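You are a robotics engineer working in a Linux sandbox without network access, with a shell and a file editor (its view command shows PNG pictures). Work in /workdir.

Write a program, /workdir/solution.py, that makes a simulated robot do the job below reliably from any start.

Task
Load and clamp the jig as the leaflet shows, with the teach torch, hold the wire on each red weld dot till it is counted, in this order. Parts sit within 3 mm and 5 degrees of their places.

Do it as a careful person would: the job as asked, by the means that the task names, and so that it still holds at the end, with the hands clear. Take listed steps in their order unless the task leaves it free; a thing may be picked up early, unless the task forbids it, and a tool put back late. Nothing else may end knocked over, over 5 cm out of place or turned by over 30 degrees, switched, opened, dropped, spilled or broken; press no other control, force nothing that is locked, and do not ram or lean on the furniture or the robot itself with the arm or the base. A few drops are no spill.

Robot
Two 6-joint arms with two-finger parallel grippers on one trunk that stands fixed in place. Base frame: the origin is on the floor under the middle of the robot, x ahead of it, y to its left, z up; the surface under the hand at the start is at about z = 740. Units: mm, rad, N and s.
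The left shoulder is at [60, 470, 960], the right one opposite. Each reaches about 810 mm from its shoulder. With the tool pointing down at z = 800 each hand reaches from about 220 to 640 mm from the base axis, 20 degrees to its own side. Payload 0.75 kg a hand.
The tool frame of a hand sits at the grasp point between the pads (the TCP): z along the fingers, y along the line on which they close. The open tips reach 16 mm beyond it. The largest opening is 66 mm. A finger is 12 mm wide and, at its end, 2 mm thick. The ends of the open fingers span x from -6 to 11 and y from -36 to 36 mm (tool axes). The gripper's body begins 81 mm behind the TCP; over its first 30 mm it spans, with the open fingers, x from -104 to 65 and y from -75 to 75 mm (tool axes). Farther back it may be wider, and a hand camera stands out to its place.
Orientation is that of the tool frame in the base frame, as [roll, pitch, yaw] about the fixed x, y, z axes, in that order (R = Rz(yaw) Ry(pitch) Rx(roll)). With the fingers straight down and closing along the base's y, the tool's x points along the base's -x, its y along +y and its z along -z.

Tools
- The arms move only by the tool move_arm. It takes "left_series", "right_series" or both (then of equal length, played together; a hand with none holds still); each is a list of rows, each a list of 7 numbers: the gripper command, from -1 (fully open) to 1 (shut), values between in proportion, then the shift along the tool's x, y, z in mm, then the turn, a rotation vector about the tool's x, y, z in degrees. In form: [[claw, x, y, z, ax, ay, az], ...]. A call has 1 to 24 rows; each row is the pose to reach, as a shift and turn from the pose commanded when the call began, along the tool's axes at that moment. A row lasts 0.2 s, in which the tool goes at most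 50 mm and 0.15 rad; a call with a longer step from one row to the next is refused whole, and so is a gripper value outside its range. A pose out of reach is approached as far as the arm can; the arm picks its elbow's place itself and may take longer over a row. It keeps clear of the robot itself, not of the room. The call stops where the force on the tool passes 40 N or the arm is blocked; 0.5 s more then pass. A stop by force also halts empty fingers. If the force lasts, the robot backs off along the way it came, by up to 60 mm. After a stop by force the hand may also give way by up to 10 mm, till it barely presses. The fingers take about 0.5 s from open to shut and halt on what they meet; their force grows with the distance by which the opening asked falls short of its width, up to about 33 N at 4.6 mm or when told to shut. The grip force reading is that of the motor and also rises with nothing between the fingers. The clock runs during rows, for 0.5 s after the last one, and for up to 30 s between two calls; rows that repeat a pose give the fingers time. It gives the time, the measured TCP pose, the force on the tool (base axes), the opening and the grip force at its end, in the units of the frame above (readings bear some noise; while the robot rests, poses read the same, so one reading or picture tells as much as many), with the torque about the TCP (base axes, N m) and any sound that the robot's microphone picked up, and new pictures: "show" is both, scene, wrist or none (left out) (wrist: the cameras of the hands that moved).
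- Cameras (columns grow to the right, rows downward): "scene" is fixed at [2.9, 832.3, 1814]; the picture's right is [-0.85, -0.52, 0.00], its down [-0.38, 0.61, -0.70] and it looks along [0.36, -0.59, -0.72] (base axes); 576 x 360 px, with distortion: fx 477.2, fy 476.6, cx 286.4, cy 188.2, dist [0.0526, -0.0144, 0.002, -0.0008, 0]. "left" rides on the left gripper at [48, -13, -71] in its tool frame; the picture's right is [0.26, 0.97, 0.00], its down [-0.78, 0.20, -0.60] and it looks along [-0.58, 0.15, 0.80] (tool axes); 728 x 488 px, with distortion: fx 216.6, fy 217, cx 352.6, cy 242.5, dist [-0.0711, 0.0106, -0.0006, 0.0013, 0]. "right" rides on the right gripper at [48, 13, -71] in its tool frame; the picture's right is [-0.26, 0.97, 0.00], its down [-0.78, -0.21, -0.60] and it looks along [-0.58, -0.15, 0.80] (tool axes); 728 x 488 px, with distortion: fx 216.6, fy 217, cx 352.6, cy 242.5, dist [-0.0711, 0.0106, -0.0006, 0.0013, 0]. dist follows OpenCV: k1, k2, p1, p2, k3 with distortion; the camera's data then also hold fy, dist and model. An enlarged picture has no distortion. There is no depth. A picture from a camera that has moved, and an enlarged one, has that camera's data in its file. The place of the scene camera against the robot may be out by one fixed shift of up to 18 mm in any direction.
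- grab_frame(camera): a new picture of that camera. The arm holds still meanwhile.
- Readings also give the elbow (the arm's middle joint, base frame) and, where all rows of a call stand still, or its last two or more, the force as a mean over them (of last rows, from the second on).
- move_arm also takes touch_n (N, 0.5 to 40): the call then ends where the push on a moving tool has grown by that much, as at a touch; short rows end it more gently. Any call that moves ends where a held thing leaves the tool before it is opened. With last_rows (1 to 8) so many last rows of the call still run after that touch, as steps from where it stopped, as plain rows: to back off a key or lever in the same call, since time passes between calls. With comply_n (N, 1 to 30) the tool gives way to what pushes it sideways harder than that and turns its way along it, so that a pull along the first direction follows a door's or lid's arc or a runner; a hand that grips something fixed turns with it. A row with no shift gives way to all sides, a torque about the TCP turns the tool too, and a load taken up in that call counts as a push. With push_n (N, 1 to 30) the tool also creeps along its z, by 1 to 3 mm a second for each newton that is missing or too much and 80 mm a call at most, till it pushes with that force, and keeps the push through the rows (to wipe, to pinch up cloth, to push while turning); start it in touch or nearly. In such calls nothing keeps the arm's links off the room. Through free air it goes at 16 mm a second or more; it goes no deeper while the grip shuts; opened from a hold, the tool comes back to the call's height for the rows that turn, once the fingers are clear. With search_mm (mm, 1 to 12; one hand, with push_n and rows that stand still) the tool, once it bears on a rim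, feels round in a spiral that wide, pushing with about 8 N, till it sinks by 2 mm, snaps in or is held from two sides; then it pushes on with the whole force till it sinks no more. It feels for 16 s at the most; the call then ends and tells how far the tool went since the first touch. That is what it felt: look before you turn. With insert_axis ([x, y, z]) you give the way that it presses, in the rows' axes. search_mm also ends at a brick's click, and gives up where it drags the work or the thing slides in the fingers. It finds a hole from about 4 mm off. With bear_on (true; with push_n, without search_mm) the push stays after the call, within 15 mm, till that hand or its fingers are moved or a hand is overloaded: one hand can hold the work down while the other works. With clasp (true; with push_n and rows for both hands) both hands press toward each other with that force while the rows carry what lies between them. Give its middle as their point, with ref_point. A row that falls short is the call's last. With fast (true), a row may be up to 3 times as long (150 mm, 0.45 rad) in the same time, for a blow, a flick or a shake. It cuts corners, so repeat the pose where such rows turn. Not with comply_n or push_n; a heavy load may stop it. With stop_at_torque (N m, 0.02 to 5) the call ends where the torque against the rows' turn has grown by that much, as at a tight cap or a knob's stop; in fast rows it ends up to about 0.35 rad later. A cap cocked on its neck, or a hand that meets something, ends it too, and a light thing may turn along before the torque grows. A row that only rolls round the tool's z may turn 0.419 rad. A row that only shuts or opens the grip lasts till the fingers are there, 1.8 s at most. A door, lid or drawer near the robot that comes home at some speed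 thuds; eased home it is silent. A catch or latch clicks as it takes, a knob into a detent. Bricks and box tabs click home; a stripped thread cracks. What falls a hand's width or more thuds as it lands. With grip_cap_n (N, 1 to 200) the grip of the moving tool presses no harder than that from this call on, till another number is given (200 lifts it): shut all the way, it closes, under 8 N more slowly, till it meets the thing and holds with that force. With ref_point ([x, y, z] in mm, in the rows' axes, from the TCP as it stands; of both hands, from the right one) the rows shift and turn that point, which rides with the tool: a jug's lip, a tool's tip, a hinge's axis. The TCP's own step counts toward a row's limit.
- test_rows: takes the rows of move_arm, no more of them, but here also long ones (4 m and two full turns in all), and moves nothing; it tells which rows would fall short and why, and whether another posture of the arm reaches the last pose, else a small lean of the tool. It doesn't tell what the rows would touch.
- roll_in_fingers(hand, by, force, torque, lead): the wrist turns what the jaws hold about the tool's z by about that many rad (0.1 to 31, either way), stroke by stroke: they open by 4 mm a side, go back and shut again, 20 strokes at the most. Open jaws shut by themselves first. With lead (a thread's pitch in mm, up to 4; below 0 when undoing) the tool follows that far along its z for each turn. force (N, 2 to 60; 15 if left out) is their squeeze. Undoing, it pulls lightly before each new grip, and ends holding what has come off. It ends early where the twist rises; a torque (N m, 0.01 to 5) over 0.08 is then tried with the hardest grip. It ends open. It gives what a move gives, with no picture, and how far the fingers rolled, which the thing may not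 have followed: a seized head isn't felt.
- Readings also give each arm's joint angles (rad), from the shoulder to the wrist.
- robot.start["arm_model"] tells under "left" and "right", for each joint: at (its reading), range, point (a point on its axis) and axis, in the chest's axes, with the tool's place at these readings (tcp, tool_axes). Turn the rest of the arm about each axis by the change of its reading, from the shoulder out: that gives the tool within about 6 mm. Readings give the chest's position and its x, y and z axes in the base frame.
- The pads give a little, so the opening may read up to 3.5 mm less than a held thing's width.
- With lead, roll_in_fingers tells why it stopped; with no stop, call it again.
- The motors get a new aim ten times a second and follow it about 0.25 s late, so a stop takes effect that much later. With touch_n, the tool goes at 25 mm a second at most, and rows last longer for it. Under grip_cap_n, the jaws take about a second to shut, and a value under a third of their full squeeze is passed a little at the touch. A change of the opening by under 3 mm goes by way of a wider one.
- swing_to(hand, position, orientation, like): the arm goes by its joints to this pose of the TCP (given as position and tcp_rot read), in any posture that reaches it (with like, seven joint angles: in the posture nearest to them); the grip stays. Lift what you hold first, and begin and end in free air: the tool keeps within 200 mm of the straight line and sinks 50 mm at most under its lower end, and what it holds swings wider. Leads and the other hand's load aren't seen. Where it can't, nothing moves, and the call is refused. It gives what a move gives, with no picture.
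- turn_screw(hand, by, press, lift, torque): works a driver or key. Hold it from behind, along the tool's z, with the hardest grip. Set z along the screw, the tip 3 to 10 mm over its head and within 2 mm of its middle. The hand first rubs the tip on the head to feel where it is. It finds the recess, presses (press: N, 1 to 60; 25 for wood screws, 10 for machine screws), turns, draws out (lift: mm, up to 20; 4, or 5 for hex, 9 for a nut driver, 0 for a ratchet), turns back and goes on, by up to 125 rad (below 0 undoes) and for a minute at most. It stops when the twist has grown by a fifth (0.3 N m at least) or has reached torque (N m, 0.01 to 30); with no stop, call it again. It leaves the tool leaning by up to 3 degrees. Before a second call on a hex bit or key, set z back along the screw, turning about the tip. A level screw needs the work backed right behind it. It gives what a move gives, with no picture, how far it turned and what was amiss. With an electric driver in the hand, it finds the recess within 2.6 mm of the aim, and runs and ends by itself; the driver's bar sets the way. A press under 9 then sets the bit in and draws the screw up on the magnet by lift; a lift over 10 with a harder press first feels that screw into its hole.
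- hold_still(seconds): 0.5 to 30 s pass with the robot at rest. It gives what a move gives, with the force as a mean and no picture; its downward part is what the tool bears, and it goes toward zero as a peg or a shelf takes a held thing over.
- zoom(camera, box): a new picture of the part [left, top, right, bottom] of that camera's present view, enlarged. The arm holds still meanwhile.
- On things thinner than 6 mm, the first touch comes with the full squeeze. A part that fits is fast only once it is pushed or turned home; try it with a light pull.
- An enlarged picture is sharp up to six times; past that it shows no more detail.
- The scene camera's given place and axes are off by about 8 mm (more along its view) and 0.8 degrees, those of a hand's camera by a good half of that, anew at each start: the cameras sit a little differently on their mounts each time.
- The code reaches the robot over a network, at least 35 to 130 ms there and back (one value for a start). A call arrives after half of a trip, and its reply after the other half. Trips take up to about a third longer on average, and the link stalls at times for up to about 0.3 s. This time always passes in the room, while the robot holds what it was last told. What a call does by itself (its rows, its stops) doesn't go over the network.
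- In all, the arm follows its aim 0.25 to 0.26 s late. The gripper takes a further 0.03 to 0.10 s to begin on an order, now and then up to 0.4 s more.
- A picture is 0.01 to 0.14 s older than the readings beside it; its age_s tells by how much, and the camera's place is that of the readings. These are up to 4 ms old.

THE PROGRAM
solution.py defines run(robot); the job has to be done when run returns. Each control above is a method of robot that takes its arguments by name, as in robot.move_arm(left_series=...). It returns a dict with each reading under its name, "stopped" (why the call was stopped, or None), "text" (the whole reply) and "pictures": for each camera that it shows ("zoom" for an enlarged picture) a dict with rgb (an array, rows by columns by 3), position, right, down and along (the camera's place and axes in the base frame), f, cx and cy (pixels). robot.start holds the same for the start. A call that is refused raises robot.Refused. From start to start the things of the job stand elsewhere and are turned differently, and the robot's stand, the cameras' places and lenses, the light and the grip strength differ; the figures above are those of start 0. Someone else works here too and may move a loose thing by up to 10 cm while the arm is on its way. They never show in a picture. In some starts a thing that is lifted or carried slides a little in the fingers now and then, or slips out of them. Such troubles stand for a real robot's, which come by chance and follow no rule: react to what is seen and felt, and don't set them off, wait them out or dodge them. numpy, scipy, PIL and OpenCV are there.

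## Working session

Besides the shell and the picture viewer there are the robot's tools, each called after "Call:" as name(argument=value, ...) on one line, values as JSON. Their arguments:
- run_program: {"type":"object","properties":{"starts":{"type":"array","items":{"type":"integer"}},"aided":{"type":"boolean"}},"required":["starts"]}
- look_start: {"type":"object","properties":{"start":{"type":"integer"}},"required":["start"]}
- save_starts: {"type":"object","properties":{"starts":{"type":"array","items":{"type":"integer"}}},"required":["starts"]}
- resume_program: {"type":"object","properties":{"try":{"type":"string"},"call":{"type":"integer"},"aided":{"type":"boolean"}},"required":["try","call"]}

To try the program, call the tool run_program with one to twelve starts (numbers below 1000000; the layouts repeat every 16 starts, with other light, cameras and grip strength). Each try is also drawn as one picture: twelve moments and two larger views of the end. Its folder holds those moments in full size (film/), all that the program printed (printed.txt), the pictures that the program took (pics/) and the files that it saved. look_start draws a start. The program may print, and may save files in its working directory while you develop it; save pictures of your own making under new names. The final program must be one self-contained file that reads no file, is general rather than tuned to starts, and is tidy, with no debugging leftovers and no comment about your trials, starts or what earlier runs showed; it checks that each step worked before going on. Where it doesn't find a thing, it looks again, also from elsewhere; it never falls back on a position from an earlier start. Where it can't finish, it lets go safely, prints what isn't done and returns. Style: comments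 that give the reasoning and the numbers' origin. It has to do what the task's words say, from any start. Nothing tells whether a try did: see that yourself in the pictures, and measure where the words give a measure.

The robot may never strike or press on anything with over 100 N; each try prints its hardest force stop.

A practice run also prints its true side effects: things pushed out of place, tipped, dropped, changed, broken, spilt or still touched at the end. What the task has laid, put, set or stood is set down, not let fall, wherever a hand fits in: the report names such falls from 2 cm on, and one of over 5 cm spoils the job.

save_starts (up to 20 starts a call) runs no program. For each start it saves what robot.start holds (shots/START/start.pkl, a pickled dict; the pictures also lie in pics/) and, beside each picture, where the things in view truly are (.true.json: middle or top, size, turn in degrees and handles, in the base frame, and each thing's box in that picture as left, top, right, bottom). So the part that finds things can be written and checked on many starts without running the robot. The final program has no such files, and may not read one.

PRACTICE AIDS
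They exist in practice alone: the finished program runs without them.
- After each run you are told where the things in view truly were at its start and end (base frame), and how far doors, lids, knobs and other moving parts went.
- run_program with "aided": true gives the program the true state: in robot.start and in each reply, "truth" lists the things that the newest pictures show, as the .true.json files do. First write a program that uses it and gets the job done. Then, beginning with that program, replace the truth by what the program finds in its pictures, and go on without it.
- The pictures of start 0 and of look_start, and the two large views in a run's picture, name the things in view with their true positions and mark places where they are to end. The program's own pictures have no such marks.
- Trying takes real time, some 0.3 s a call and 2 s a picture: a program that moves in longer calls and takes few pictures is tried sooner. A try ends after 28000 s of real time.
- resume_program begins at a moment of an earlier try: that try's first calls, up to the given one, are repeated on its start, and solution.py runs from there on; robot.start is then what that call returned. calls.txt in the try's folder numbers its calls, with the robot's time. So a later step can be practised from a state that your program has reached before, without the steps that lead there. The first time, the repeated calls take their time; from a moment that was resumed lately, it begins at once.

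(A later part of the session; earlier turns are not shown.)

```bash
cd /workdir && wc -l src/*.py solution.py && ls runs
```

```text
   189 src/p1_geometry.py
   156 src/p2_models.py
   276 src/p3_vision.py
   179 src/p4_parts.py
   267 src/p5_arm.py
   209 src/p6_plan.py
   165 src/p7_cell.py
   276 src/p8_load.py
   101 src/p9_clamps.py
    83 src/pa_torch.py
  2015 solution.py
  3916 total
002_start0
003_start0
004_start11
005_start1
005_start2
005_start27
005_start3
006_start2
006_start5
006_start7
006_start9
007_start10
008_start13
008_start7
009_start10
009_start7
009_start9
010_start0
010_start1
010_start10
010_start13
010_start14
010_start2
010_start6
010_start9
```

```bash
cd /workdir && cat dev/build dev/exp4_run.py dev/harness.py dev/lg
```

```text
#!/bin/sh
cd /workdir; if [ -z "$1" ]; then cat src/p*.py > solution.py; else cat src/p*.py dev/harness.py dev/truth.py dev/spy.py dev/$1.py > solution.py; fi
def tt(): return [((np.array(t['centre'])-STATE['J']*(1,1,0)),t['yaw'],t['tilt']) for t in STATE['truth'] if t['name'].endswith('torch')] if 'J' in STATE else ''
def counted(c):
    c.enlarge('scene',c.scene,TEACH_UNIT.points); return True
def _watch(old,c,a):
    w=(a.load_pose@WIRE)[:3,3]; old(c,a); f=STATE['last']; log(' nozzle',w,'scene-own',(f.pose@WIRE)[:3,3]-w,'%.2f'%f.share,(f.contour[:,4]==RED).all(1).sum(),tt())
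wrap(globals(),'watch_nozzle',_watch)
def _rise(old,a,h):
    if a.held and a.held.kind is TORCH and h==25: g=a.grip; log(' down',a.reply['right_contact_force']); watch_nozzle(STATE['cell'],a); a.grip=g
    old(a,h)
wrap(globals(),'rise',_rise)
def torch_test(c):
    a=c.arms[1]; grip,poses=plan_torch(a,c.obstacles(c.torch)); log('TORCH',to_step(grip),[(heading(p[:3,0]).round(),tilt((p@WIRE)[:3,2]).round()) for p in poses]); counted(c)
    take_torch(c,a,grip); rest=c.torch.pose; log(' seen',STATE['cal'],STATE['last'].share,STATE['last'].step,'gap',a.gap); check_grip(c,a)
    for i in (1,3,2,0): log('DOT',DOTS[i]); teach_dot(c,a,poses[i])
    return_torch(c,a,rest); log(' seen',STATE['last'].share,STATE['last'].step,tt())
def run(robot):
    robot=Spy(robot); J=[t['centre'] for t in STATE['truth'] if t['name']=='small weld jig']
    if J: STATE['J']=np.array(J[0])
    mode=STATE.get('mode') or 'LCT'
    c=Cell(robot); ok=attempt(c.find_jig)
    if ok and 'L' in mode: ok=attempt(load_jig,c); ok or attempt(recover,c)
    if ok and 'C' in mode: attempt(shut_clamps,c)
    if ok and 'T' in mode: attempt(torch_test,c)
    attempt(c.park,*c.arms); log('END',STATE['t'],np.bincount(STATE.get('nudges',[0])),time.process_time())

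# ---- development harness
import pickle, time, traceback
np.set_printoptions(suppress=True,linewidth=220,precision=2)
_LOG=open('log.txt','w'); _T0=time.time(); DUMP=[]; STATE={'truth':[], 'n':0}
def log(*a): print('[%d %d]'%(STATE['n'],time.time()-_T0),*a,file=_LOG,flush=True)
class Spy:
    def __init__(s,r):
        s._r=r; s.start=r.start; s.Refused=r.Refused; STATE['truth']=r.start.get('truth',[])
    def __getattr__(s,n):
        f=getattr(s._r,n)
        def call(**kw):
            if time.time()-_T0>STATE.get('limit',4500): raise KeyboardInterrupt('TIME')
            rep=f(**kw); STATE['n']+=1; STATE['t']=rep['time']
            if rep.get('truth'): STATE['truth']=rep['truth']
            extra=[l for l in rep['text'].split('\n') if l and not l.startswith(('left_','right_','chest','time','truth'))] if n not in('zoom','grab_frame') else []
            extra=[l.split(' (the readings')[0] for l in extra if 'pics/' not in l and 'joints allow' not in l and not l.startswith('stops so far')]
            if rep['stopped'] or extra: log('  !!',*dict.fromkeys([(rep['stopped'] or '').split(' (the readings')[0][:200]]+[l[:200] for l in extra]),{k:x for k,x in rep.items() if not k.startswith(('left','right','chest','text','truth','pict','time','stop'))} or '')
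            return rep
        return call
def dump(tag,view=None,**kw):
    if view is not None: view=copy.copy(view); view.rgb=view.rgb.astype(np.uint8); view={k:v for k,v in view.__dict__.items() if k not in('hand','fit','gradients')}
    with open('dump.pkl','ab') as f: pickle.dump(dict(tag=tag,view=view,n=STATE['n'],truth=STATE['truth'],J=STATE.get('J'),**kw),f)
#!/usr/bin/env python3
import re,sys
t=open((sys.argv[1] if '/' in sys.argv[1] else '/workdir/runs/'+sys.argv[1])+'/log.txt').read()
t=re.sub(r'np\.\w+\(([^)]*)\)',r'\1',t)
t=re.sub(r'\[[-\d. ]+\]',lambda m:'['+' '.join(('%.1f'%float(x)).replace('-0.0','0').replace('.0','').replace('0.','.') if abs(float(x))<.95 else ('%.1f'%float(x)).replace('.0','') for x in m.group()[1:-1].split())+']',t); t=re.sub(r' +',' ',t); t=re.sub(r'^\[(\d+) \d+\]',r'\1',t,flags=re.M)
print("\n".join(l for l in t.split("\n") if not re.search(r"None (left|right) joints allow[^|]*$|None stops so far[^|]*$",l)))
```

Call:
run_program(starts=[16,25,26,29], aided=true)

```text
start 16: the program ran to its end; ended at 12 s after 5 calls; force stops 0; side effects: none; picture: runs/012_start16/film.png
truly, at the start (base frame, mm): long frame rail middle [646.0, 216.0, 752.0], turned -90.0 degrees; long frame rail middle [463.0, 341.0, 752.0], turned -78.0 degrees; marked cross tube middle [348.0, 248.0, 752.0], turned 48.0 degrees; plain cross tube middle [373.0, 371.0, 752.0], turned 76.0 degrees; marked cross tube middle [570.0, 405.0, 752.0], turned -43.0 degrees; weld bush middle [405.0, -86.0, 774.0], turned 90.0 degrees; weld bush middle [453.0, -456.0, 758.0], turned 53.0 degrees; weld bush middle [427.0, -127.0, 774.0], turned -12.0 degrees; weld bush middle [310.0, -319.0, 758.0], turned 92.0 degrees; locating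 pin middle [517.0, -456.0, 769.0], turned -117.0 degrees; locating pin middle [511.0, -237.0, 769.0], turned -41.0 degrees; teach torch middle [495.0, -385.0, 816.0], turned -180.0 degrees; small weld jig middle [480.0, -40.0, 770.0], turned -90.0 degrees; first jig toggle clamp middle [358.0, 2.0, 795.0], turned to 100.0 degrees (shut 0.0, open 100.0); second jig toggle clamp middle [358.0, -82.0, 795.0], turned to 100.0 degrees (shut 0.0, open 100.0); third jig toggle clamp middle [602.0, 2.0, 795.0], turned to 100.0 degrees (shut 0.0, open 100.0)
truly, at the end (base frame, mm): long frame rail middle [646.0, 216.0, 752.0], turned -90.0 degrees; long frame rail middle [463.0, 341.0, 752.0], turned -78.0 degrees; marked cross tube middle [348.0, 248.0, 752.0], turned 48.0 degrees; plain cross tube middle [373.0, 371.0, 752.0], turned 76.0 degrees; marked cross tube middle [570.0, 405.0, 752.0], turned -43.0 degrees; weld bush middle [405.0, -86.0, 774.0], turned 90.0 degrees; weld bush middle [453.0, -456.0, 758.0], turned 53.0 degrees; weld bush middle [427.0, -127.0, 774.0], turned -12.0 degrees; weld bush middle [310.0, -319.0, 758.0], turned 92.0 degrees; locating pin middle [517.0, -456.0, 769.0], turned -117.0 degrees; locating pin middle [664.0, -200.0, 769.0], turned -30.0 degrees; locating pin middle [511.0, -237.0, 769.0], turned -41.0 degrees; teach torch middle [495.0, -385.0, 816.0], turned -180.0 degrees; small weld jig middle [480.0, -40.0, 770.0], turned -90.0 degrees; second jig toggle clamp middle [358.0, -82.0, 795.0], turned to 100.0 degrees (shut 0.0, open 100.0); first jig toggle clamp middle [358.0, 2.0, 795.0], turned to 100.0 degrees (shut 0.0, open 100.0)
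truly, parts that move: first jig toggle clamp turns from 0 (shut) to 100 (open) degrees: 100 at the start, 100 to 100 on the way, 100 at the end; second jig toggle clamp turns from 0 (shut) to 100 (open) degrees: 100 at the start, 100 to 100 on the way, 100 at the end; third jig toggle clamp turns from 0 (shut) to 100 (open) degrees: 100 at the start, 100 to 100 on the way, 100 at the end; fourth jig toggle clamp turns from 0 (shut) to 100 (open) degrees: 100 at the start, 100 to 100 on the way, 100 at the end
=f(**kw); STATE['n']+=1; STATE['t']=rep['time']
                                           ~~~^^^^^^^^
KeyError: 'time'

start 25: the program ran to its end; ended at 13 s after 6 calls; force stops 0; side effects: none; picture: runs/012_start25/film.png
truly, at the start (base frame, mm): long frame rail middle [319.0, -128.0, 752.0], turned 95.0 degrees; long frame rail middle [405.0, 316.0, 752.0], turned -139.0 degrees; marked cross tube middle [627.0, 55.0, 752.0], turned 100.0 degrees; plain cross tube middle [609.0, 252.0, 752.0], turned -130.0 degrees; marked cross tube middle [383.0, 74.0, 752.0], turned 17.0 degrees; weld bush middle [492.0, -128.0, 774.0], turned -113.0 degrees; weld bush middle [383.0, -218.0, 774.0], turned -131.0 degrees; weld bush middle [684.0, -224.0, 758.0], turned -121.0 degrees; weld bush middle [333.0, -302.0, 758.0], turned -15.0 degrees; locating pin middle [643.0, -78.0, 769.0], turned 149.0 degrees; locating pin middle [621.0, -244.0, 769.0], turned 50.0 degrees; locating pin middle [539.0, -330.0, 769.0], turned -98.0 degrees; teach torch middle [495.0, -485.0, 816.0], turned -180.0 degrees; small weld jig middle [480.0, -140.0, 770.0], turned -90.0 degrees; first jig toggle clamp middle [358.0, -98.0, 795.0], turned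 to 99.6 degrees (shut 0.0, open 100.0); second jig toggle clamp middle [358.0, -182.0, 795.0], turned to 99.6 degrees (shut 0.0, open 100.0)
truly, at the end (base frame, mm): long frame rail middle [319.0, -128.0, 752.0], turned 95.0 degrees; long frame rail middle [405.0, 316.0, 752.0], turned -139.0 degrees; marked cross tube middle [627.0, 55.0, 752.0], turned 100.0 degrees; plain cross tube middle [609.0, 252.0, 752.0], turned -130.0 degrees; marked cross tube middle [383.0, 74.0, 752.0], turned 17.0 degrees; weld bush middle [492.0, -128.0, 774.0], turned -113.0 degrees; weld bush middle [383.0, -218.0, 774.0], turned -131.0 degrees; weld bush middle [684.0, -224.0, 758.0], turned -121.0 degrees; weld bush middle [333.0, -302.0, 758.0], turned -15.0 degrees; locating pin middle [643.0, -78.0, 769.0], turned 149.0 degrees; locating pin middle [621.0, -244.0, 769.0], turned 50.0 degrees; locating pin middle [539.0, -330.0, 769.0], turned -98.0 degrees; teach torch middle [495.0, -485.0, 816.0], turned -180.0 degrees; small weld jig middle [480.0, -140.0, 770.0], turned -90.0 degrees; second jig toggle clamp middle [358.0, -182.0, 795.0], turned to 99.6 degrees (shut 0.0, open 100.0); first jig toggle clamp middle [358.0, -98.0, 795.0], turned to 99.6 degrees (shut 0.0, open 100.0)
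truly, parts that move: first jig toggle clamp turns from 0 (shut) to 100 (open) degrees: 99.6 at the start, 99.6 to 99.6 on the way, 99.6 at the end; second jig toggle clamp turns from 0 (shut) to 100 (open) degrees: 99.6 at the start, 99.6 to 99.6 on the way, 99.6 at the end
=f(**kw); STATE['n']+=1; STATE['t']=rep['time']
                                           ~~~^^^^^^^^
KeyError: 'time'

start 26: the program ran to its end; ended at 12 s after 5 calls; force stops 0; side effects: none; picture: runs/012_start26/film.png
truly, at the start (base frame, mm): long frame rail middle [413.0, 328.0, 752.0], turned 176.0 degrees; long frame rail middle [500.0, 419.0, 752.0], turned -7.0 degrees; marked cross tube middle [582.0, 548.0, 752.0], turned 147.0 degrees; plain cross tube middle [379.0, 536.0, 752.0], turned -8.0 degrees; marked cross tube middle [290.0, 439.0, 752.0], turned 83.0 degrees; weld bush middle [483.0, 6.0, 774.0], turned -50.0 degrees; weld bush middle [486.0, 54.0, 774.0], turned 66.0 degrees; weld bush middle [495.0, 191.0, 774.0], turned -92.0 degrees; locating pin middle [541.0, -178.0, 769.0], turned -98.0 degrees; locating pin middle [597.0, 4.0, 769.0], turned -119.0 degrees; locating pin middle [625.0, -59.0, 769.0], turned 62.0 degrees; teach torch middle [445.0, -235.0, 816.0], turned -180.0 degrees; small weld jig middle [430.0, 110.0, 770.0], turned -90.0 degrees; first jig toggle clamp middle [308.0, 152.0, 795.0], turned to 100.0 degrees (shut 0.0, open 100.0); second jig toggle clamp middle [308.0, 68.0, 795.0], turned to 100.0 degrees (shut 0.0, open 100.0); fourth jig toggle clamp middle [552.0, 68.0, 795.0], turned to 100.0 degrees (shut 0.0, open 100.0)
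truly, at the end (base frame, mm): long frame rail middle [413.0, 328.0, 752.0], turned 176.0 degrees; long frame rail middle [500.0, 419.0, 752.0], turned -7.0 degrees; marked cross tube middle [582.0, 548.0, 752.0], turned 147.0 degrees; plain cross tube middle [379.0, 536.0, 752.0], turned -8.0 degrees; marked cross tube middle [290.0, 439.0, 752.0], turned 83.0 degrees; weld bush middle [483.0, 6.0, 774.0], turned -50.0 degrees; weld bush middle [486.0, 54.0, 774.0], turned 66.0 degrees; weld bush middle [495.0, 191.0, 774.0], turned -92.0 degrees; locating pin middle [541.0, -178.0, 769.0], turned -98.0 degrees; locating pin middle [597.0, 4.0, 769.0], turned -119.0 degrees; locating pin middle [625.0, -59.0, 769.0], turned 62.0 degrees; teach torch middle [445.0, -235.0, 816.0], turned -180.0 degrees; small weld jig middle [430.0, 110.0, 770.0], turned -90.0 degrees; first jig toggle clamp middle [308.0, 152.0, 795.0], turned to 100.0 degrees (shut 0.0, open 100.0); second jig toggle clamp middle [308.0, 68.0, 795.0], turned to 100.0 degrees (shut 0.0, open 100.0)
truly, parts that move: first jig toggle clamp turns from 0 (shut) to 100 (open) degrees: 100 at the start, 100 to 100 on the way, 100 at the end; second jig toggle clamp turns from 0 (shut) to 100 (open) degrees: 100 at the start, 100 to 100 on the way, 100 at the end; fourth jig toggle clamp turns from 0 (shut) to 100 (open) degrees: 100 at the start, 100 to 100 on the way, 100 at the end
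=f(**kw); STATE['n']+=1; STATE['t']=rep['time']
                                           ~~~^^^^^^^^
KeyError: 'time'

start 29: the program ran to its end; ended at 11 s after 5 calls; force stops 0; side effects: none; picture: runs/012_start29/film.png
truly, at the start (base frame, mm): long frame rail middle [523.0, 283.0, 752.0], turned -173.0 degrees; long frame rail middle [450.0, 382.0, 752.0], turned -5.0 degrees; marked cross tube middle [295.0, 220.0, 752.0], turned 110.0 degrees; plain cross tube middle [648.0, 409.0, 752.0], turned -161.0 degrees; marked cross tube middle [348.0, 476.0, 752.0], turned -89.0 degrees; weld bush middle [648.0, -141.0, 749.0], turned 0.0 degrees; weld bush middle [342.0, -85.0, 758.0], turned 43.0 degrees; weld bush middle [556.0, -87.0, 774.0], turned 83.0 degrees; weld bush middle [426.0, -233.0, 758.0], turned -168.0 degrees; locating pin middle [648.0, -331.0, 769.0], turned 30.0 degrees; locating pin middle [642.0, -90.0, 769.0], turned -151.0 degrees; locating pin middle [460.0, -344.0, 769.0], turned -50.0 degrees; teach torch middle [495.0, -285.0, 816.0], turned -180.0 degrees; small weld jig middle [480.0, 60.0, 770.0], turned -90.0 degrees; first jig toggle clamp middle [358.0, 102.0, 795.0], turned to 100.0 degrees (shut 0.0, open 100.0); second jig toggle clamp middle [358.0, 18.0, 795.0], turned to 100.0 degrees (shut 0.0, open 100.0)
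truly, at the end (base frame, mm): long frame rail middle [523.0, 283.0, 752.0], turned -173.0 degrees; long frame rail middle [450.0, 382.0, 752.0], turned -5.0 degrees; marked cross tube middle [295.0, 220.0, 752.0], turned 110.0 degrees; plain cross tube middle [648.0, 409.0, 752.0], turned -161.0 degrees; marked cross tube middle [348.0, 476.0, 752.0], turned -89.0 degrees; weld bush middle [648.0, -141.0, 749.0], turned 0.0 degrees; weld bush middle [342.0, -85.0, 758.0], turned 43.0 degrees; weld bush middle [556.0, -87.0, 774.0], turned 83.0 degrees; weld bush middle [426.0, -233.0, 758.0], turned -168.0 degrees; locating pin middle [648.0, -331.0, 769.0], turned 30.0 degrees; locating pin middle [642.0, -90.0, 769.0], turned -151.0 degrees; locating pin middle [460.0, -344.0, 769.0], turned -50.0 degrees; teach torch middle [495.0, -285.0, 816.0], turned -180.0 degrees; small weld jig middle [480.0, 60.0, 770.0], turned -90.0 degrees; first jig toggle clamp middle [358.0, 102.0, 795.0], turned to 100.0 degrees (shut 0.0, open 100.0); second jig toggle clamp middle [358.0, 18.0, 795.0], turned to 100.0 degrees (shut 0.0, open 100.0)
truly, parts that move: first jig toggle clamp turns from 0 (shut) to 100 (open) degrees: 100 at the start, 100 to 100 on the way, 100 at the end; second jig toggle clamp turns from 0 (shut) to 100 (open) degrees: 100 at the start, 100 to 100 on the way, 100 at the end
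=f(**kw); STATE['n']+=1; STATE['t']=rep['time']
                                           ~~~^^^^^^^^
KeyError: 'time'
```

```bash
cd /workdir && sed -i "s/STATE\['t'\]=rep\['time'\]/STATE['t']=rep.get('time',STATE.get('t'))/" dev/harness.py && cat dev/spy.py dev/truth.py && cat src/p1_geometry.py src/p2_models.py
```

```text
# ---- logging wrappers
JOINTS=[]
def err(A,B): return np.r_[(A-B)[:3,3],to_step(A@inverse(B))[3:]]
def tp(kind,near):
    c=[p for p in true_parts(STATE['truth'],STATE['J']) if p.kind is kind] if 'J' in STATE else []
    if not c: return ''
    mid=(0,0,(kind.low[2]+kind.high[2])/2); P=min(c,key=lambda p:length(carry(p.pose,mid)-carry(near,mid))).pose
    return 'T%s %.0f/%.0f'%(carry(near,mid)-carry(P,mid),tilt(near[:3,2]),tilt(P[:3,2]))
def wrap(o,n,f):
    old=o[n] if isinstance(o,dict) else getattr(o,n); new=lambda *a,**k:f(old,*a,**k)
    o.update({n:new}) if isinstance(o,dict) else setattr(o,n,new)
def _things(c): return [(t.kind.name,next((a.load_pose for a in c.arms if a.held is t),t.pose)) for t in c.parts+c.levers+[c.torch,c.leaflet]]
def _look(old,c,a):
    STATE['cell']=c; v=old(c,a); dump(sys._getframe(2).f_code.co_name,v,tool=a.pose,gap=a.gap,side=a.name,things=_things(c)); return v
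def _enl(old,c,cam,view,pts):
    v=old(c,cam,view,pts); a=[a for a in c.arms if a.name==cam]; dump('zoom',v,side=cam,things=_things(c),**(dict(tool=a[0].pose,gap=a[0].gap) if a else {})); return v
def _cal(old,a,v,o):
    p=a.pose; f=old(a,v,o); STATE['cal']='c(%s %.1f)'%('%.2f'%f.share if f else '-',length((a.pose-p)[:3,3])); return f
def desc(m):
    g=m.grip@shift(*FINGER_TIPS); return '%s%+.0f%s'%(m.arm.name[0],np.degrees(np.arctan2(-g[0,2],-g[2,2])),'@%.0f'%g[0,3] if m.part.kind in BARS else '')
def _plan(old,arms,part,slots,obs):
    m=old(arms,part,slots,obs); log('MOVE',part.kind.name,part.place.round(),'tilt %.0f'%tilt(part.pose[:3,2]),*((desc(m),'->',m.target[:3,3].round(),'cost %.0f'%m.cost) if m else ['NONE'])); return m
def _best(old,v,k,poses,o): f=old(v,k,poses,o); STATE.setdefault('best',[]).append(f); return f
def _meas(old,*a): f=old(*a); STATE['last']=f; STATE.setdefault('fits',[]).append(f.share); return f
def _exam(old,c,a,part,**k):
    p=part.pose; STATE['best']=[]
    try: return old(c,a,part,**k)
    finally: log(' seat' if k else ' exam',STATE['cal'],*['%.2f'%f.share for f in STATE['best'][:1]],'mv %.1f'%distance_between(part.kind,p,part.pose),tp(part.kind,part.pose))
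def _grip(old,c,a):
    p=a.load_pose; k=a.held.kind; STATE['fits']=[]; r=old(c,a); log(' grip',STATE['cal'],'%.2f/%d'%(max(STATE['fits']),len(STATE['fits'])),'mv %.1f'%distance_between(k,p,a.load_pose),a.load_pose[:3,3],tp(k,a.load_pose)); return r
def _send(old,a,aims,**k):
    b=a.aim,a.q
    try: return old(a,aims,**k)
    finally: JOINTS.append((a.name,STATE['n'],*b,np.array(list(aims))[-6:],a.q,a.held.kind.name if a.held else None,a.reply[a.name+'_contact_force'],a.pose))
def _reach(old,a,pose,tol,*p):
    n=STATE['n']
    try: old(a,pose,tol,*p)
    finally:
        STATE.setdefault('nudges',[]).append(STATE['n']-n-1)
        if STATE['n']-n>8: log('  reach',STATE['n']-n,np.array(a.miss(pose,*p)),a.q.round())
def _put(old,c,m,s):
    r=old(c,m,s)
    if not r: log(' PUT FAILED')
    return r
def _spot(old,c,a,v,th):
    had=list(c.parts); n=STATE['n']; old(c,a,v,th); new=[p for p in c.parts if p not in had]
    if STATE['n']>n: log(' spot',a.name,STATE['cal'],'zooms',STATE['n']-n,*['%s%s%s'%(p.kind.name[:2],p.place[:2].round(),tp(p.kind,p.pose)) for p in new])
def _lever(old,c,a,v,k):
    STATE['fits']=[]; r=old(c,a,v,k); log('lever',QUADRANTS[k],STATE['cal'],'%.1f'%r,'%.2f'%max(STATE['fits']),[t['now'] for t in STATE['truth'] if 'now' in t]); return r
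def _drag(old,*a): r=old(*a); log('DRAG',r[0].name,carry(r[1],FINGER_TIPS),carry(r[2],FINGER_TIPS)); return r
def _swing(old,c,l,a,tools,w): log(' swing',a.name,w,a.joints_for(tools[[0,-1]]).round().tolist()); return old(c,l,a,tools,w)
import sys
for _o,_n,_f in ((Cell,'look',_look),(Cell,'enlarge',_enl),(Cell,'spot_parts',_spot),(Arm,'calibrate',_cal),(Arm,'send',_send),(Arm,'reach',_reach)): wrap(_o,_n,_f)
for _n,_f in (('plan_move',_plan),('measure',_meas),('best_fit',_best),('plan_drag',_drag),('swing_lever',_swing),('examine',_exam),('check_grip',_grip),('put',_put),('read_lever',_lever)): wrap(globals(),_n,_f)
_print=print
def print(*a,**k): _print(*a,**k) if k else log('PRINT',*a)
def attempt(f,*a):
    try: f(*a); return True
    except (Exception,KeyboardInterrupt): log(traceback.format_exc()[-700:]); _print(traceback.format_exc()[-120:])
    finally: pickle.dump(JOINTS,open('joints.pkl','wb'))
LY=90; HEAD={87:140,161:-94,106:2,-4:115,0:84}
KINDS={'long frame rail':RAIL,'marked cross tube':MARKED,'plain cross tube':PLAIN,'locating pin':PIN,'weld bush':BUSH}
def true_pose(t,J):
    k=KINDS[t['name']]; c=np.array(t['centre'],float)-(J[0],J[1],0); c[2]=np.mean(t['foot_top_z']) if t['tilt']<2 else c[2]
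    if k in BARS: return shift(*c)@turn('z',t['yaw'])
    return shift(*c)@turn('z',HEAD.get(t['yaw'],t['yaw']+LY) if t['tilt']==80 else t['yaw']+LY)@turn('y',t['tilt'])@shift(z=-(k.low[2]+k.high[2])/2)
def true_parts(T,J): return [Thing(KINDS[t['name']],true_pose(t,J)) for t in T if t['name'] in KINDS]
"""Load and clamp the weld jig, then teach its four weld dots with the torch.

The leaflet's order is: two rails, three cross tubes (marked ones at the ends, marks up),
three pins, four bushes, four clamps. The teach unit adds: wire on the dot, nozzle down, 1 s.

The arms' readings are degrees off, but the fits are half a millimetre. So all work is done in
the jig's frame: each hand picture is matched to a model of the jig, which calibrates the arm
as it goes, and each part is measured before it is gripped and again in the fingers.

Units are mm and degrees. A pose is a 4 x 4 matrix. The jig's frame has its origin on the floor
under the middle of the plate, x away from the robot, y along the rails.
"""
import copy
import itertools

import cv2
import numpy as np
from scipy.optimize import least_squares
from scipy.spatial import ConvexHull
from scipy.spatial.transform import Rotation


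# ------------------------------------------------------------------ poses and solids

def shift(x=0.0, y=0.0, z=0.0):
    """A pose, or an array of poses for arrays of numbers; so with turn."""
    T = np.zeros(np.broadcast(x, y, z).shape + (4, 4)) + np.eye(4)
    T[..., 0, 3], T[..., 1, 3], T[..., 2, 3] = x, y, z
    return T


def turn(axis, degrees):
    i, j = {'x': (1, 2), 'y': (2, 0), 'z': (0, 1)}[axis]
    T = np.zeros(np.shape(degrees) + (4, 4)) + np.eye(4)
    T[..., i, i] = T[..., j, j] = np.cos(np.radians(degrees))
    T[..., j, i] = np.sin(np.radians(degrees))
    T[..., i, j] = -T[..., j, i]
    return T


inverse = np.linalg.inv


def carry(T, points):
    return np.asarray(points, float) @ T[:3, :3].T + T[:3, 3]


def to_pose(step):
    """The pose of six numbers: a shift, then a rotation vector."""
    T = shift(*step[:3])
    T[:3, :3] = cv2.Rodrigues(np.radians(np.array(step[3:], float)))[0]
    return T


def to_step(T):
    return np.r_[T[:3, 3], Rotation.from_matrix(T[:3, :3]).as_rotvec(degrees=True)]


def length(v):
    return np.linalg.norm(v, axis=-1)


def unit(v):
    return v / (length(v)[..., None] + 1e-12)


def heading(v):
    return np.degrees(np.arctan2(v[..., 1], v[..., 0]))


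def tilt(v):
    """The angle of a unit vector from straight up."""
    return np.degrees(np.arccos(np.clip(v[..., 2], -1, 1)))


def combinations(*values):
    """One array for each list of values, which together run through all their combinations."""
    return np.array(np.meshgrid(*values, indexing='ij'), float).reshape(len(values), -1)


# A tone weighs red, green and blue so that a material stands above what is around it.
# Bare metal mirrors its surroundings and has no tone: any change of colour may be its edge.
METAL = (0, 0, 0)
BRASS = (0.6, 0.6, -1.2)
DARK = (-0.8, -0.5, -0.2)
BLUE = (-0.8, -0.3, 1.1)
RED = (0.9, -1.3, 0.3)
SLATE = (-1.0, -0.2, 0.7)
PALE = (-0.2, 0.3, 0.9)


class Solid:
    """A convex body: an obstacle, a thing that hides others and, given a tone, an outline.

    An outline is an array of samples along edges, each of five vectors: the point, the edge's
    direction, the normals of the two faces that meet there, and the tone.
    """

    def __init__(self, corners, tone=None, spacing=5.0):
        corners = np.array(corners, float)
        hull = ConvexHull(corners)
        self.planes = np.unique(hull.equations.round(5) + 0.0, axis=0)
        samples = []
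        for i, k in itertools.product(range(len(hull.simplices)), range(3)):
            j = hull.neighbors[i, k]
            one, other = hull.equations[[i, j], :3]
            if i < j and one @ other < 0.9999:
                a, b = corners[np.delete(hull.simplices[i], k)]
                n = max(1, round(length(b - a) / spacing))
                samples += [(a + (b - a) * (s + 0.5) / n, unit(b - a), one, other, tone or METAL)
                            for s in range(n)]
        samples = np.array(samples, float)
        self.outline = samples if tone else samples[:0]
        points = np.r_[corners, samples[:, 0]]
        self.points = points[np.unique(points // (0.8 * spacing), axis=0, return_index=True)[1]]
        self.low, self.high = corners.min(0), corners.max(0)

    def moved(self, T):
        new = copy.copy(self)
        new.points, new.planes = carry(T, self.points), self.planes @ inverse(T)
        new.low, new.high = new.points.min(0), new.points.max(0)
        if len(self.outline):
            new.outline = carry_outline(T, self.outline)
        return new

    def distance(self, points):
        """Signed; too small beside corners, which errs on the safe side."""
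        return (points @ self.planes[:, :3].T + self.planes[:, 3]).max(-1)

    def hides(self, points, eye):
        """Which points lie behind the body. It is shrunk a little so as not to hide itself."""
        rate = (points - eye) @ self.planes[:, :3].T + 1e-9
        cross = -(self.planes @ (*eye, 1) + 0.25) / rate
        return np.where(rate < 0, cross, 0).max(1, initial=0) < np.where(rate > 0, cross, 1).min(1, initial=1)


def moved(solids, T):
    return [solid.moved(T) for solid in solids]


def bounds(solids):
    return np.array([[solid.low, solid.high] for solid in solids]).reshape(-1, 2, 3).transpose(1, 0, 2)


def clearance(ones, others, enough=20.0):
    """The least gap between two sets of solids, or `enough` if it is wider."""
    lows, highs = bounds(others)
    for one in ones:
        for i in np.flatnonzero(np.maximum(lows - one.high, one.low - highs).max(1) < max(enough, 0)):
            enough = min(enough, one.distance(others[i].points).min(),
                         others[i].distance(one.points).min())
    return enough


def carry_outline(T, outline):
    out = outline.copy()
    out[:, :4] = outline[:, :4] @ T[:3, :3].T
    out[:, 0] += T[:3, 3]
    return out


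def outline_of(solids, marks=()):
    return np.concatenate([solid.outline for solid in solids] + list(marks))


def box(xs, ys, zs, tone=None, spacing=5.0):
    return Solid(combinations(xs, ys, zs).T, tone, spacing)


def circle(n):
    angles = np.arange(n) * 2 * np.pi / n
    return np.c_[np.cos(angles), np.sin(angles), np.zeros(n)]


def turned(profile, tone=None):
    """A body of revolution about z, from (radius, z) pairs."""
    return Solid(np.concatenate([circle(20) * r + (0, 0, z) for r, z in profile]), tone, 2.5)


def mark(points, outward, tone):
    """The outline of a patch in a level face. Both normals point up and a hair outward."""
    outward = points * 0 + outward
    up = outward * 0.01 + (0, 0, 1)
    return np.stack([points, np.cross((0, 0, 1), outward), up, up, points * 0 + tone], 1)


def ring(centre, radius, tone):
    outward = circle(max(16, int(3 * radius)))
    return mark(outward * radius + centre, outward, tone)


# ------------------------------------------------------------------ the bench and its parts
# All sizes were measured from calibrated close-up pictures.

TABLE, PLATE, FRAME = 740.0, 756.0, 781.0  # heights of the bench, the plate and the loaded frame
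QUADRANTS = [(-1, 1), (-1, -1), (1, 1), (1, -1)]


def brass_stop(across_y, face, behind, middle, span, quadrant):
    """A stop 0.6 mm off a part's side, whose upper 8 mm slope back by 4 mm to lead the part in."""
    profile = [(0, 0), (0, 5.5), (4.1, 13.6), (8.8, 13.6), (8.8, 0)]
    corners = np.array([(face + behind * depth, middle + end * span / 2, PLATE + height)
                        for depth, height in profile for end in (-1, 1)])
    return Solid(corners[:, [1, 0, 2] if across_y else [0, 1, 2]] * (*quadrant, 1), BRASS)


STOPS = [brass_stop(*stop, quadrant) for quadrant in QUADRANTS for stop in [
    (False, 70.6, 1, 110, 22), (False, 44.4, -1, 82, 16), (True, 130.6, 1, 57.5, 18),
    (True, 130.6, 1, 31, 12), (True, 104.4, -1, 31, 12), (True, 13.1, 1, 31, 12)]]
BENCH_TOP = box((-228, 480), (-690, 690), (700, TABLE), spacing=200)
JIG_PLATE = box((-121.1, 121.1), (-174, 174), (TABLE, PLATE), DARK, 8)
CLAMP_BASES = [solid for x, y in QUADRANTS for solid in (
    box((x * 85, x * 111.2), (y * 24.6, y * 59.4), (PLATE, 761.5), PALE),
    box((x * 88, x * 108), (y * 31, y * 53), (761.5, 800)))]
TEACH_UNIT = box((368, 455), (-316, -89), (TABLE, 900), spacing=15)
FIXED = [BENCH_TOP, JIG_PLATE, *STOPS, *CLAMP_BASES, TEACH_UNIT,
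         box((-164, 144), (-252, -217), (TABLE, 780), SLATE, 8),  # the empty peg rack
         box((-15, 115), (-375, -315), (TABLE, 745)),  # the torch's rest, and its two forks
         *[box((x - 4, x + 4), (-373, -317), (745, 862)) for x in (5, 100)]]
BOLTS = [(x * 107.9, y * 161.8, PLATE + 1) for x, y in QUADRANTS]
JIG_OUTLINE = outline_of(FIXED, [*[ring((45 * k - 10, -234.5, 780), 6, DARK) for k in range(-3, 4)],
                                 *[ring((0, y, PLATE), 5, DARK) for y in (-117.5, 0, 117.5)],
                                 *[ring(bolt, 6.4, PALE) for bolt in BOLTS]])


class Kind:
    """The shape of a movable thing.

    Its `spins` are the turns that leave it the same. Its `rests` are the poses in which it stays
    on the level z = 0, the upright one first.
    """

    def __init__(self, name, solids, marks=(), spins=(shift(),), rests=()):
        self.name, self.solids, self.spins = name, solids, np.array(spins)
        self.outline = outline_of(solids, marks)
        self.points = np.concatenate([solid.points for solid in solids])
        self.low, self.high = self.points.min(0), self.points.max(0)
        self.corners = combinations(*zip(self.low, self.high)).T
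        self.rests = [shift(z=-carry(T, self.points)[:, 2].min()) @ T for T in rests]


def patch(middle, half_x, half_y, tone):
    """The outline of a level rectangle."""
    xs, ys = np.arange(2 - half_x, half_x - 1, 2.5), np.arange(1.5 - half_y, half_y - 1, 1.5)
    return np.concatenate([part for side in (-1, 1) for part in (
        mark(combinations(xs, [side * half_y], [0]).T + middle, (0, side, 0), tone),
        mark(combinations([side * half_x], ys, [0]).T + middle, (side, 0, 0), tone))])


def bar_kind(name, half, holes, marks=()):
    """A 25 mm square tube. Its frame lies at its middle, x along it, z through its holes."""
    section = [(a * y, b * z) for y, z in ((12.5, 10.5), (10.5, 12.5)) for a, b in QUADRANTS]
    body = Solid([(x, y, z) for x in (-half, half) for y, z in section], METAL, 3)
    rolls = turn('x', [0, 90, 180, 270])
    faces = [carry_outline(roll, patch((0, 0, 12.5), half, 10.5, PALE)) for roll in rolls]
    faces += [carry_outline(roll, ring((x, 0, 12.5), radius, DARK)) for roll in rolls[::2] for x, radius in holes]
    spins = [turn('z', yaw) @ turn('x', roll) for roll in ([0] if marks else [0, 180]) for yaw in (0, 180)]
    return Kind(name, [body], [*faces, *marks], spins, [*rolls, *turn('y', [-90, 90])])


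def peg_kind(name, head, stem, marks, lying):
    """Its frame lies under its head, z up its axis. It stands, lies, or stands on its head."""
    return Kind(name, [head, stem], marks, turn('z', np.arange(0, 360, 12)), turn('y', [0, lying, 180]))


DOT = 40.5  # from the middle of a marked tube
RAIL = bar_kind('rail', 130, [(-82, 6.3), (82, 6.3)])
PLAIN = bar_kind('plain tube', 44.5, [(0, 5.3)])
MARKED = bar_kind('marked tube', 44.5, [(0, 5.3)], [ring((x, 0, 12.5), 3.5, RED) for x in (-DOT, DOT)]
                  + [patch((x, 0, 12.5), 1, 9, RED) for x in (-33, 33)])
PIN = peg_kind('pin', turned([(8, 0), (10, 2), (10, 19), (8, 21)], BLUE),
               turned([(3.5, -37), (5, -34), (5, 0)], METAL), [ring((0, 0, 21), 8, PALE)], 82)
BUSH = peg_kind('bush', turned([(9, 0), (10, 1.2), (10, 11.6), (9.6, 12)], METAL),
                turned([(4.7, -24), (6, -22), (6, 0)], METAL),
                [ring((0, 0, 11.8), 9.9, PALE), ring((0, 0, 12), 3.8, METAL)], 80)
BARS, PEGS = (RAIL, MARKED, PLAIN), (PIN, BUSH)

# The parts' places in the leaflet's order, far ones first so that no hand reaches over a part.
SLOTS = [*[(RAIL, shift(x, 0, PLATE + 12.5) @ turn('z', 90)) for x in (57.5, -57.5)],
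         *[(kind, shift(0, y, PLATE + 12.5)) for kind, y in ((MARKED, 117.5), (PLAIN, 0), (MARKED, -117.5))],
         *[(PIN, shift(0, y, FRAME)) for y in (117.5, 0, -117.5)],
         *[(BUSH, shift(x, y, FRAME)) for y in (82, -82) for x in (57.5, -57.5)]]

# The leaflet is a board that leans back, behind the jig. Its frame lies at the middle of its foot.
LEAFLET = Kind('leaflet', [
    Solid([(x + thick, y, z) for x, z in ((0, 3), (146, 265)) for thick in (0, 2) for y in (-210, 210)], PALE, 12),
    Solid([(x, y, z) for x, z in ((5, 0), (150, 260), (195, 0)) for y in (-208, 208)], spacing=20)])

# A clamp's lever is one rigid L. Its frame lies at the pivot, x along the bar; when shut, z is up.
LEVER = Kind('clamp', [
    *moved([turned([(8.25, 27), (8.25, 65.4)], RED), box((-4, 4), (-6, 6), (0, 27))], turn('y', -7)),
    box((-6, 47), (-6, 6), (-5, 6)), turned([(6.5, -11), (6.5, -5), (4, 9)]).moved(shift(x=40.5))])
LEVER_OPEN = 100


def lever_pose(quadrant, angle):
    x, y = quadrant
    return shift(98 * x, 42 * y, 792) @ turn('z', 90 + 90 * x) @ turn('y', -angle)


# The torch's frame lies in its handle, x toward the cable. The wire's z points back up the nozzle.
TORCH_AT_REST = shift(40, -345, 858)
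WIRE = shift(-153.5, 0, -99) @ turn('y', 30)
TORCH = Kind('torch', [
    Solid([(x, a * y, b * z) for x in (-45, 75) for y, z in ((14, 10), (9, 15))
           for a, b in QUADRANTS], BLUE, 3),
    turned([(14, -61), (14, -45)], BRASS).moved(turn('y', 90)),
    turned([(13, 75), (7, 103.5)], DARK).moved(turn('y', 90)),
    turned([(6, 7), (9, 25), (9, 55)], RED).moved(WIRE),
    Solid([(x, y, z) for y in (-8, 8) for x, z in (
        (-61, 8), (-61, -8), (-88, 5), (-112, -12), (-134, -47), (-118, -56))])])


class Thing:
    """A movable thing where it is believed to be. `done` marks one that sits in its place."""

    def __init__(self, kind, pose):
        self.kind, self.done = kind, False
        self.put(pose)

    def put(self, pose):
        self.pose, self.place = pose, pose[:3, 3]
        self.solids = moved(self.kind.solids, pose)


# The hand, in the tool's frame. A finger's y counts from half the opening.
FINGER_TIPS = np.array([3.5, 0, 16])
FINGER = Solid([(x, y, z) for z, xs, ys in [
    (16.3, (-1.5, 8.4), (0, 1.8)), (-25, (-16, 17), (4, 19.6)), (-55, (-26, 32), (5, 26)),
    (-81, (-26, 30), (5, 26))] for x in xs for y in ys])
FINGER_END = Solid([(x, y, z) for z, xs, ys in [
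    (16.8, (-1.5, 8.44), (0.08, 1.84)), (-25, (-15.95, 16.95), (3.96, 19.63))]
    for x in xs for y in ys], DARK, 1.5)
HAND_BODY = [box((-22, 22), (-77, 77), (-111, -81), spacing=10),  # the fingers' slide
             box((-32, 32), (-32, 32), (-235, -111), spacing=15),
             box((-112, -32), (-25, 25), (-135, -88), spacing=10),  # a bracket
             box((22, 68), (-26, 26), (-110, -73), spacing=10)]  # the camera


def finger_pair(finger, opening):
    return [finger.moved(np.diag([1, side, 1, 1]) @ shift(y=opening / 2)) for side in (-1, 1)]


def hand_solids(opening):
    return finger_pair(FINGER, opening) + HAND_BODY
```

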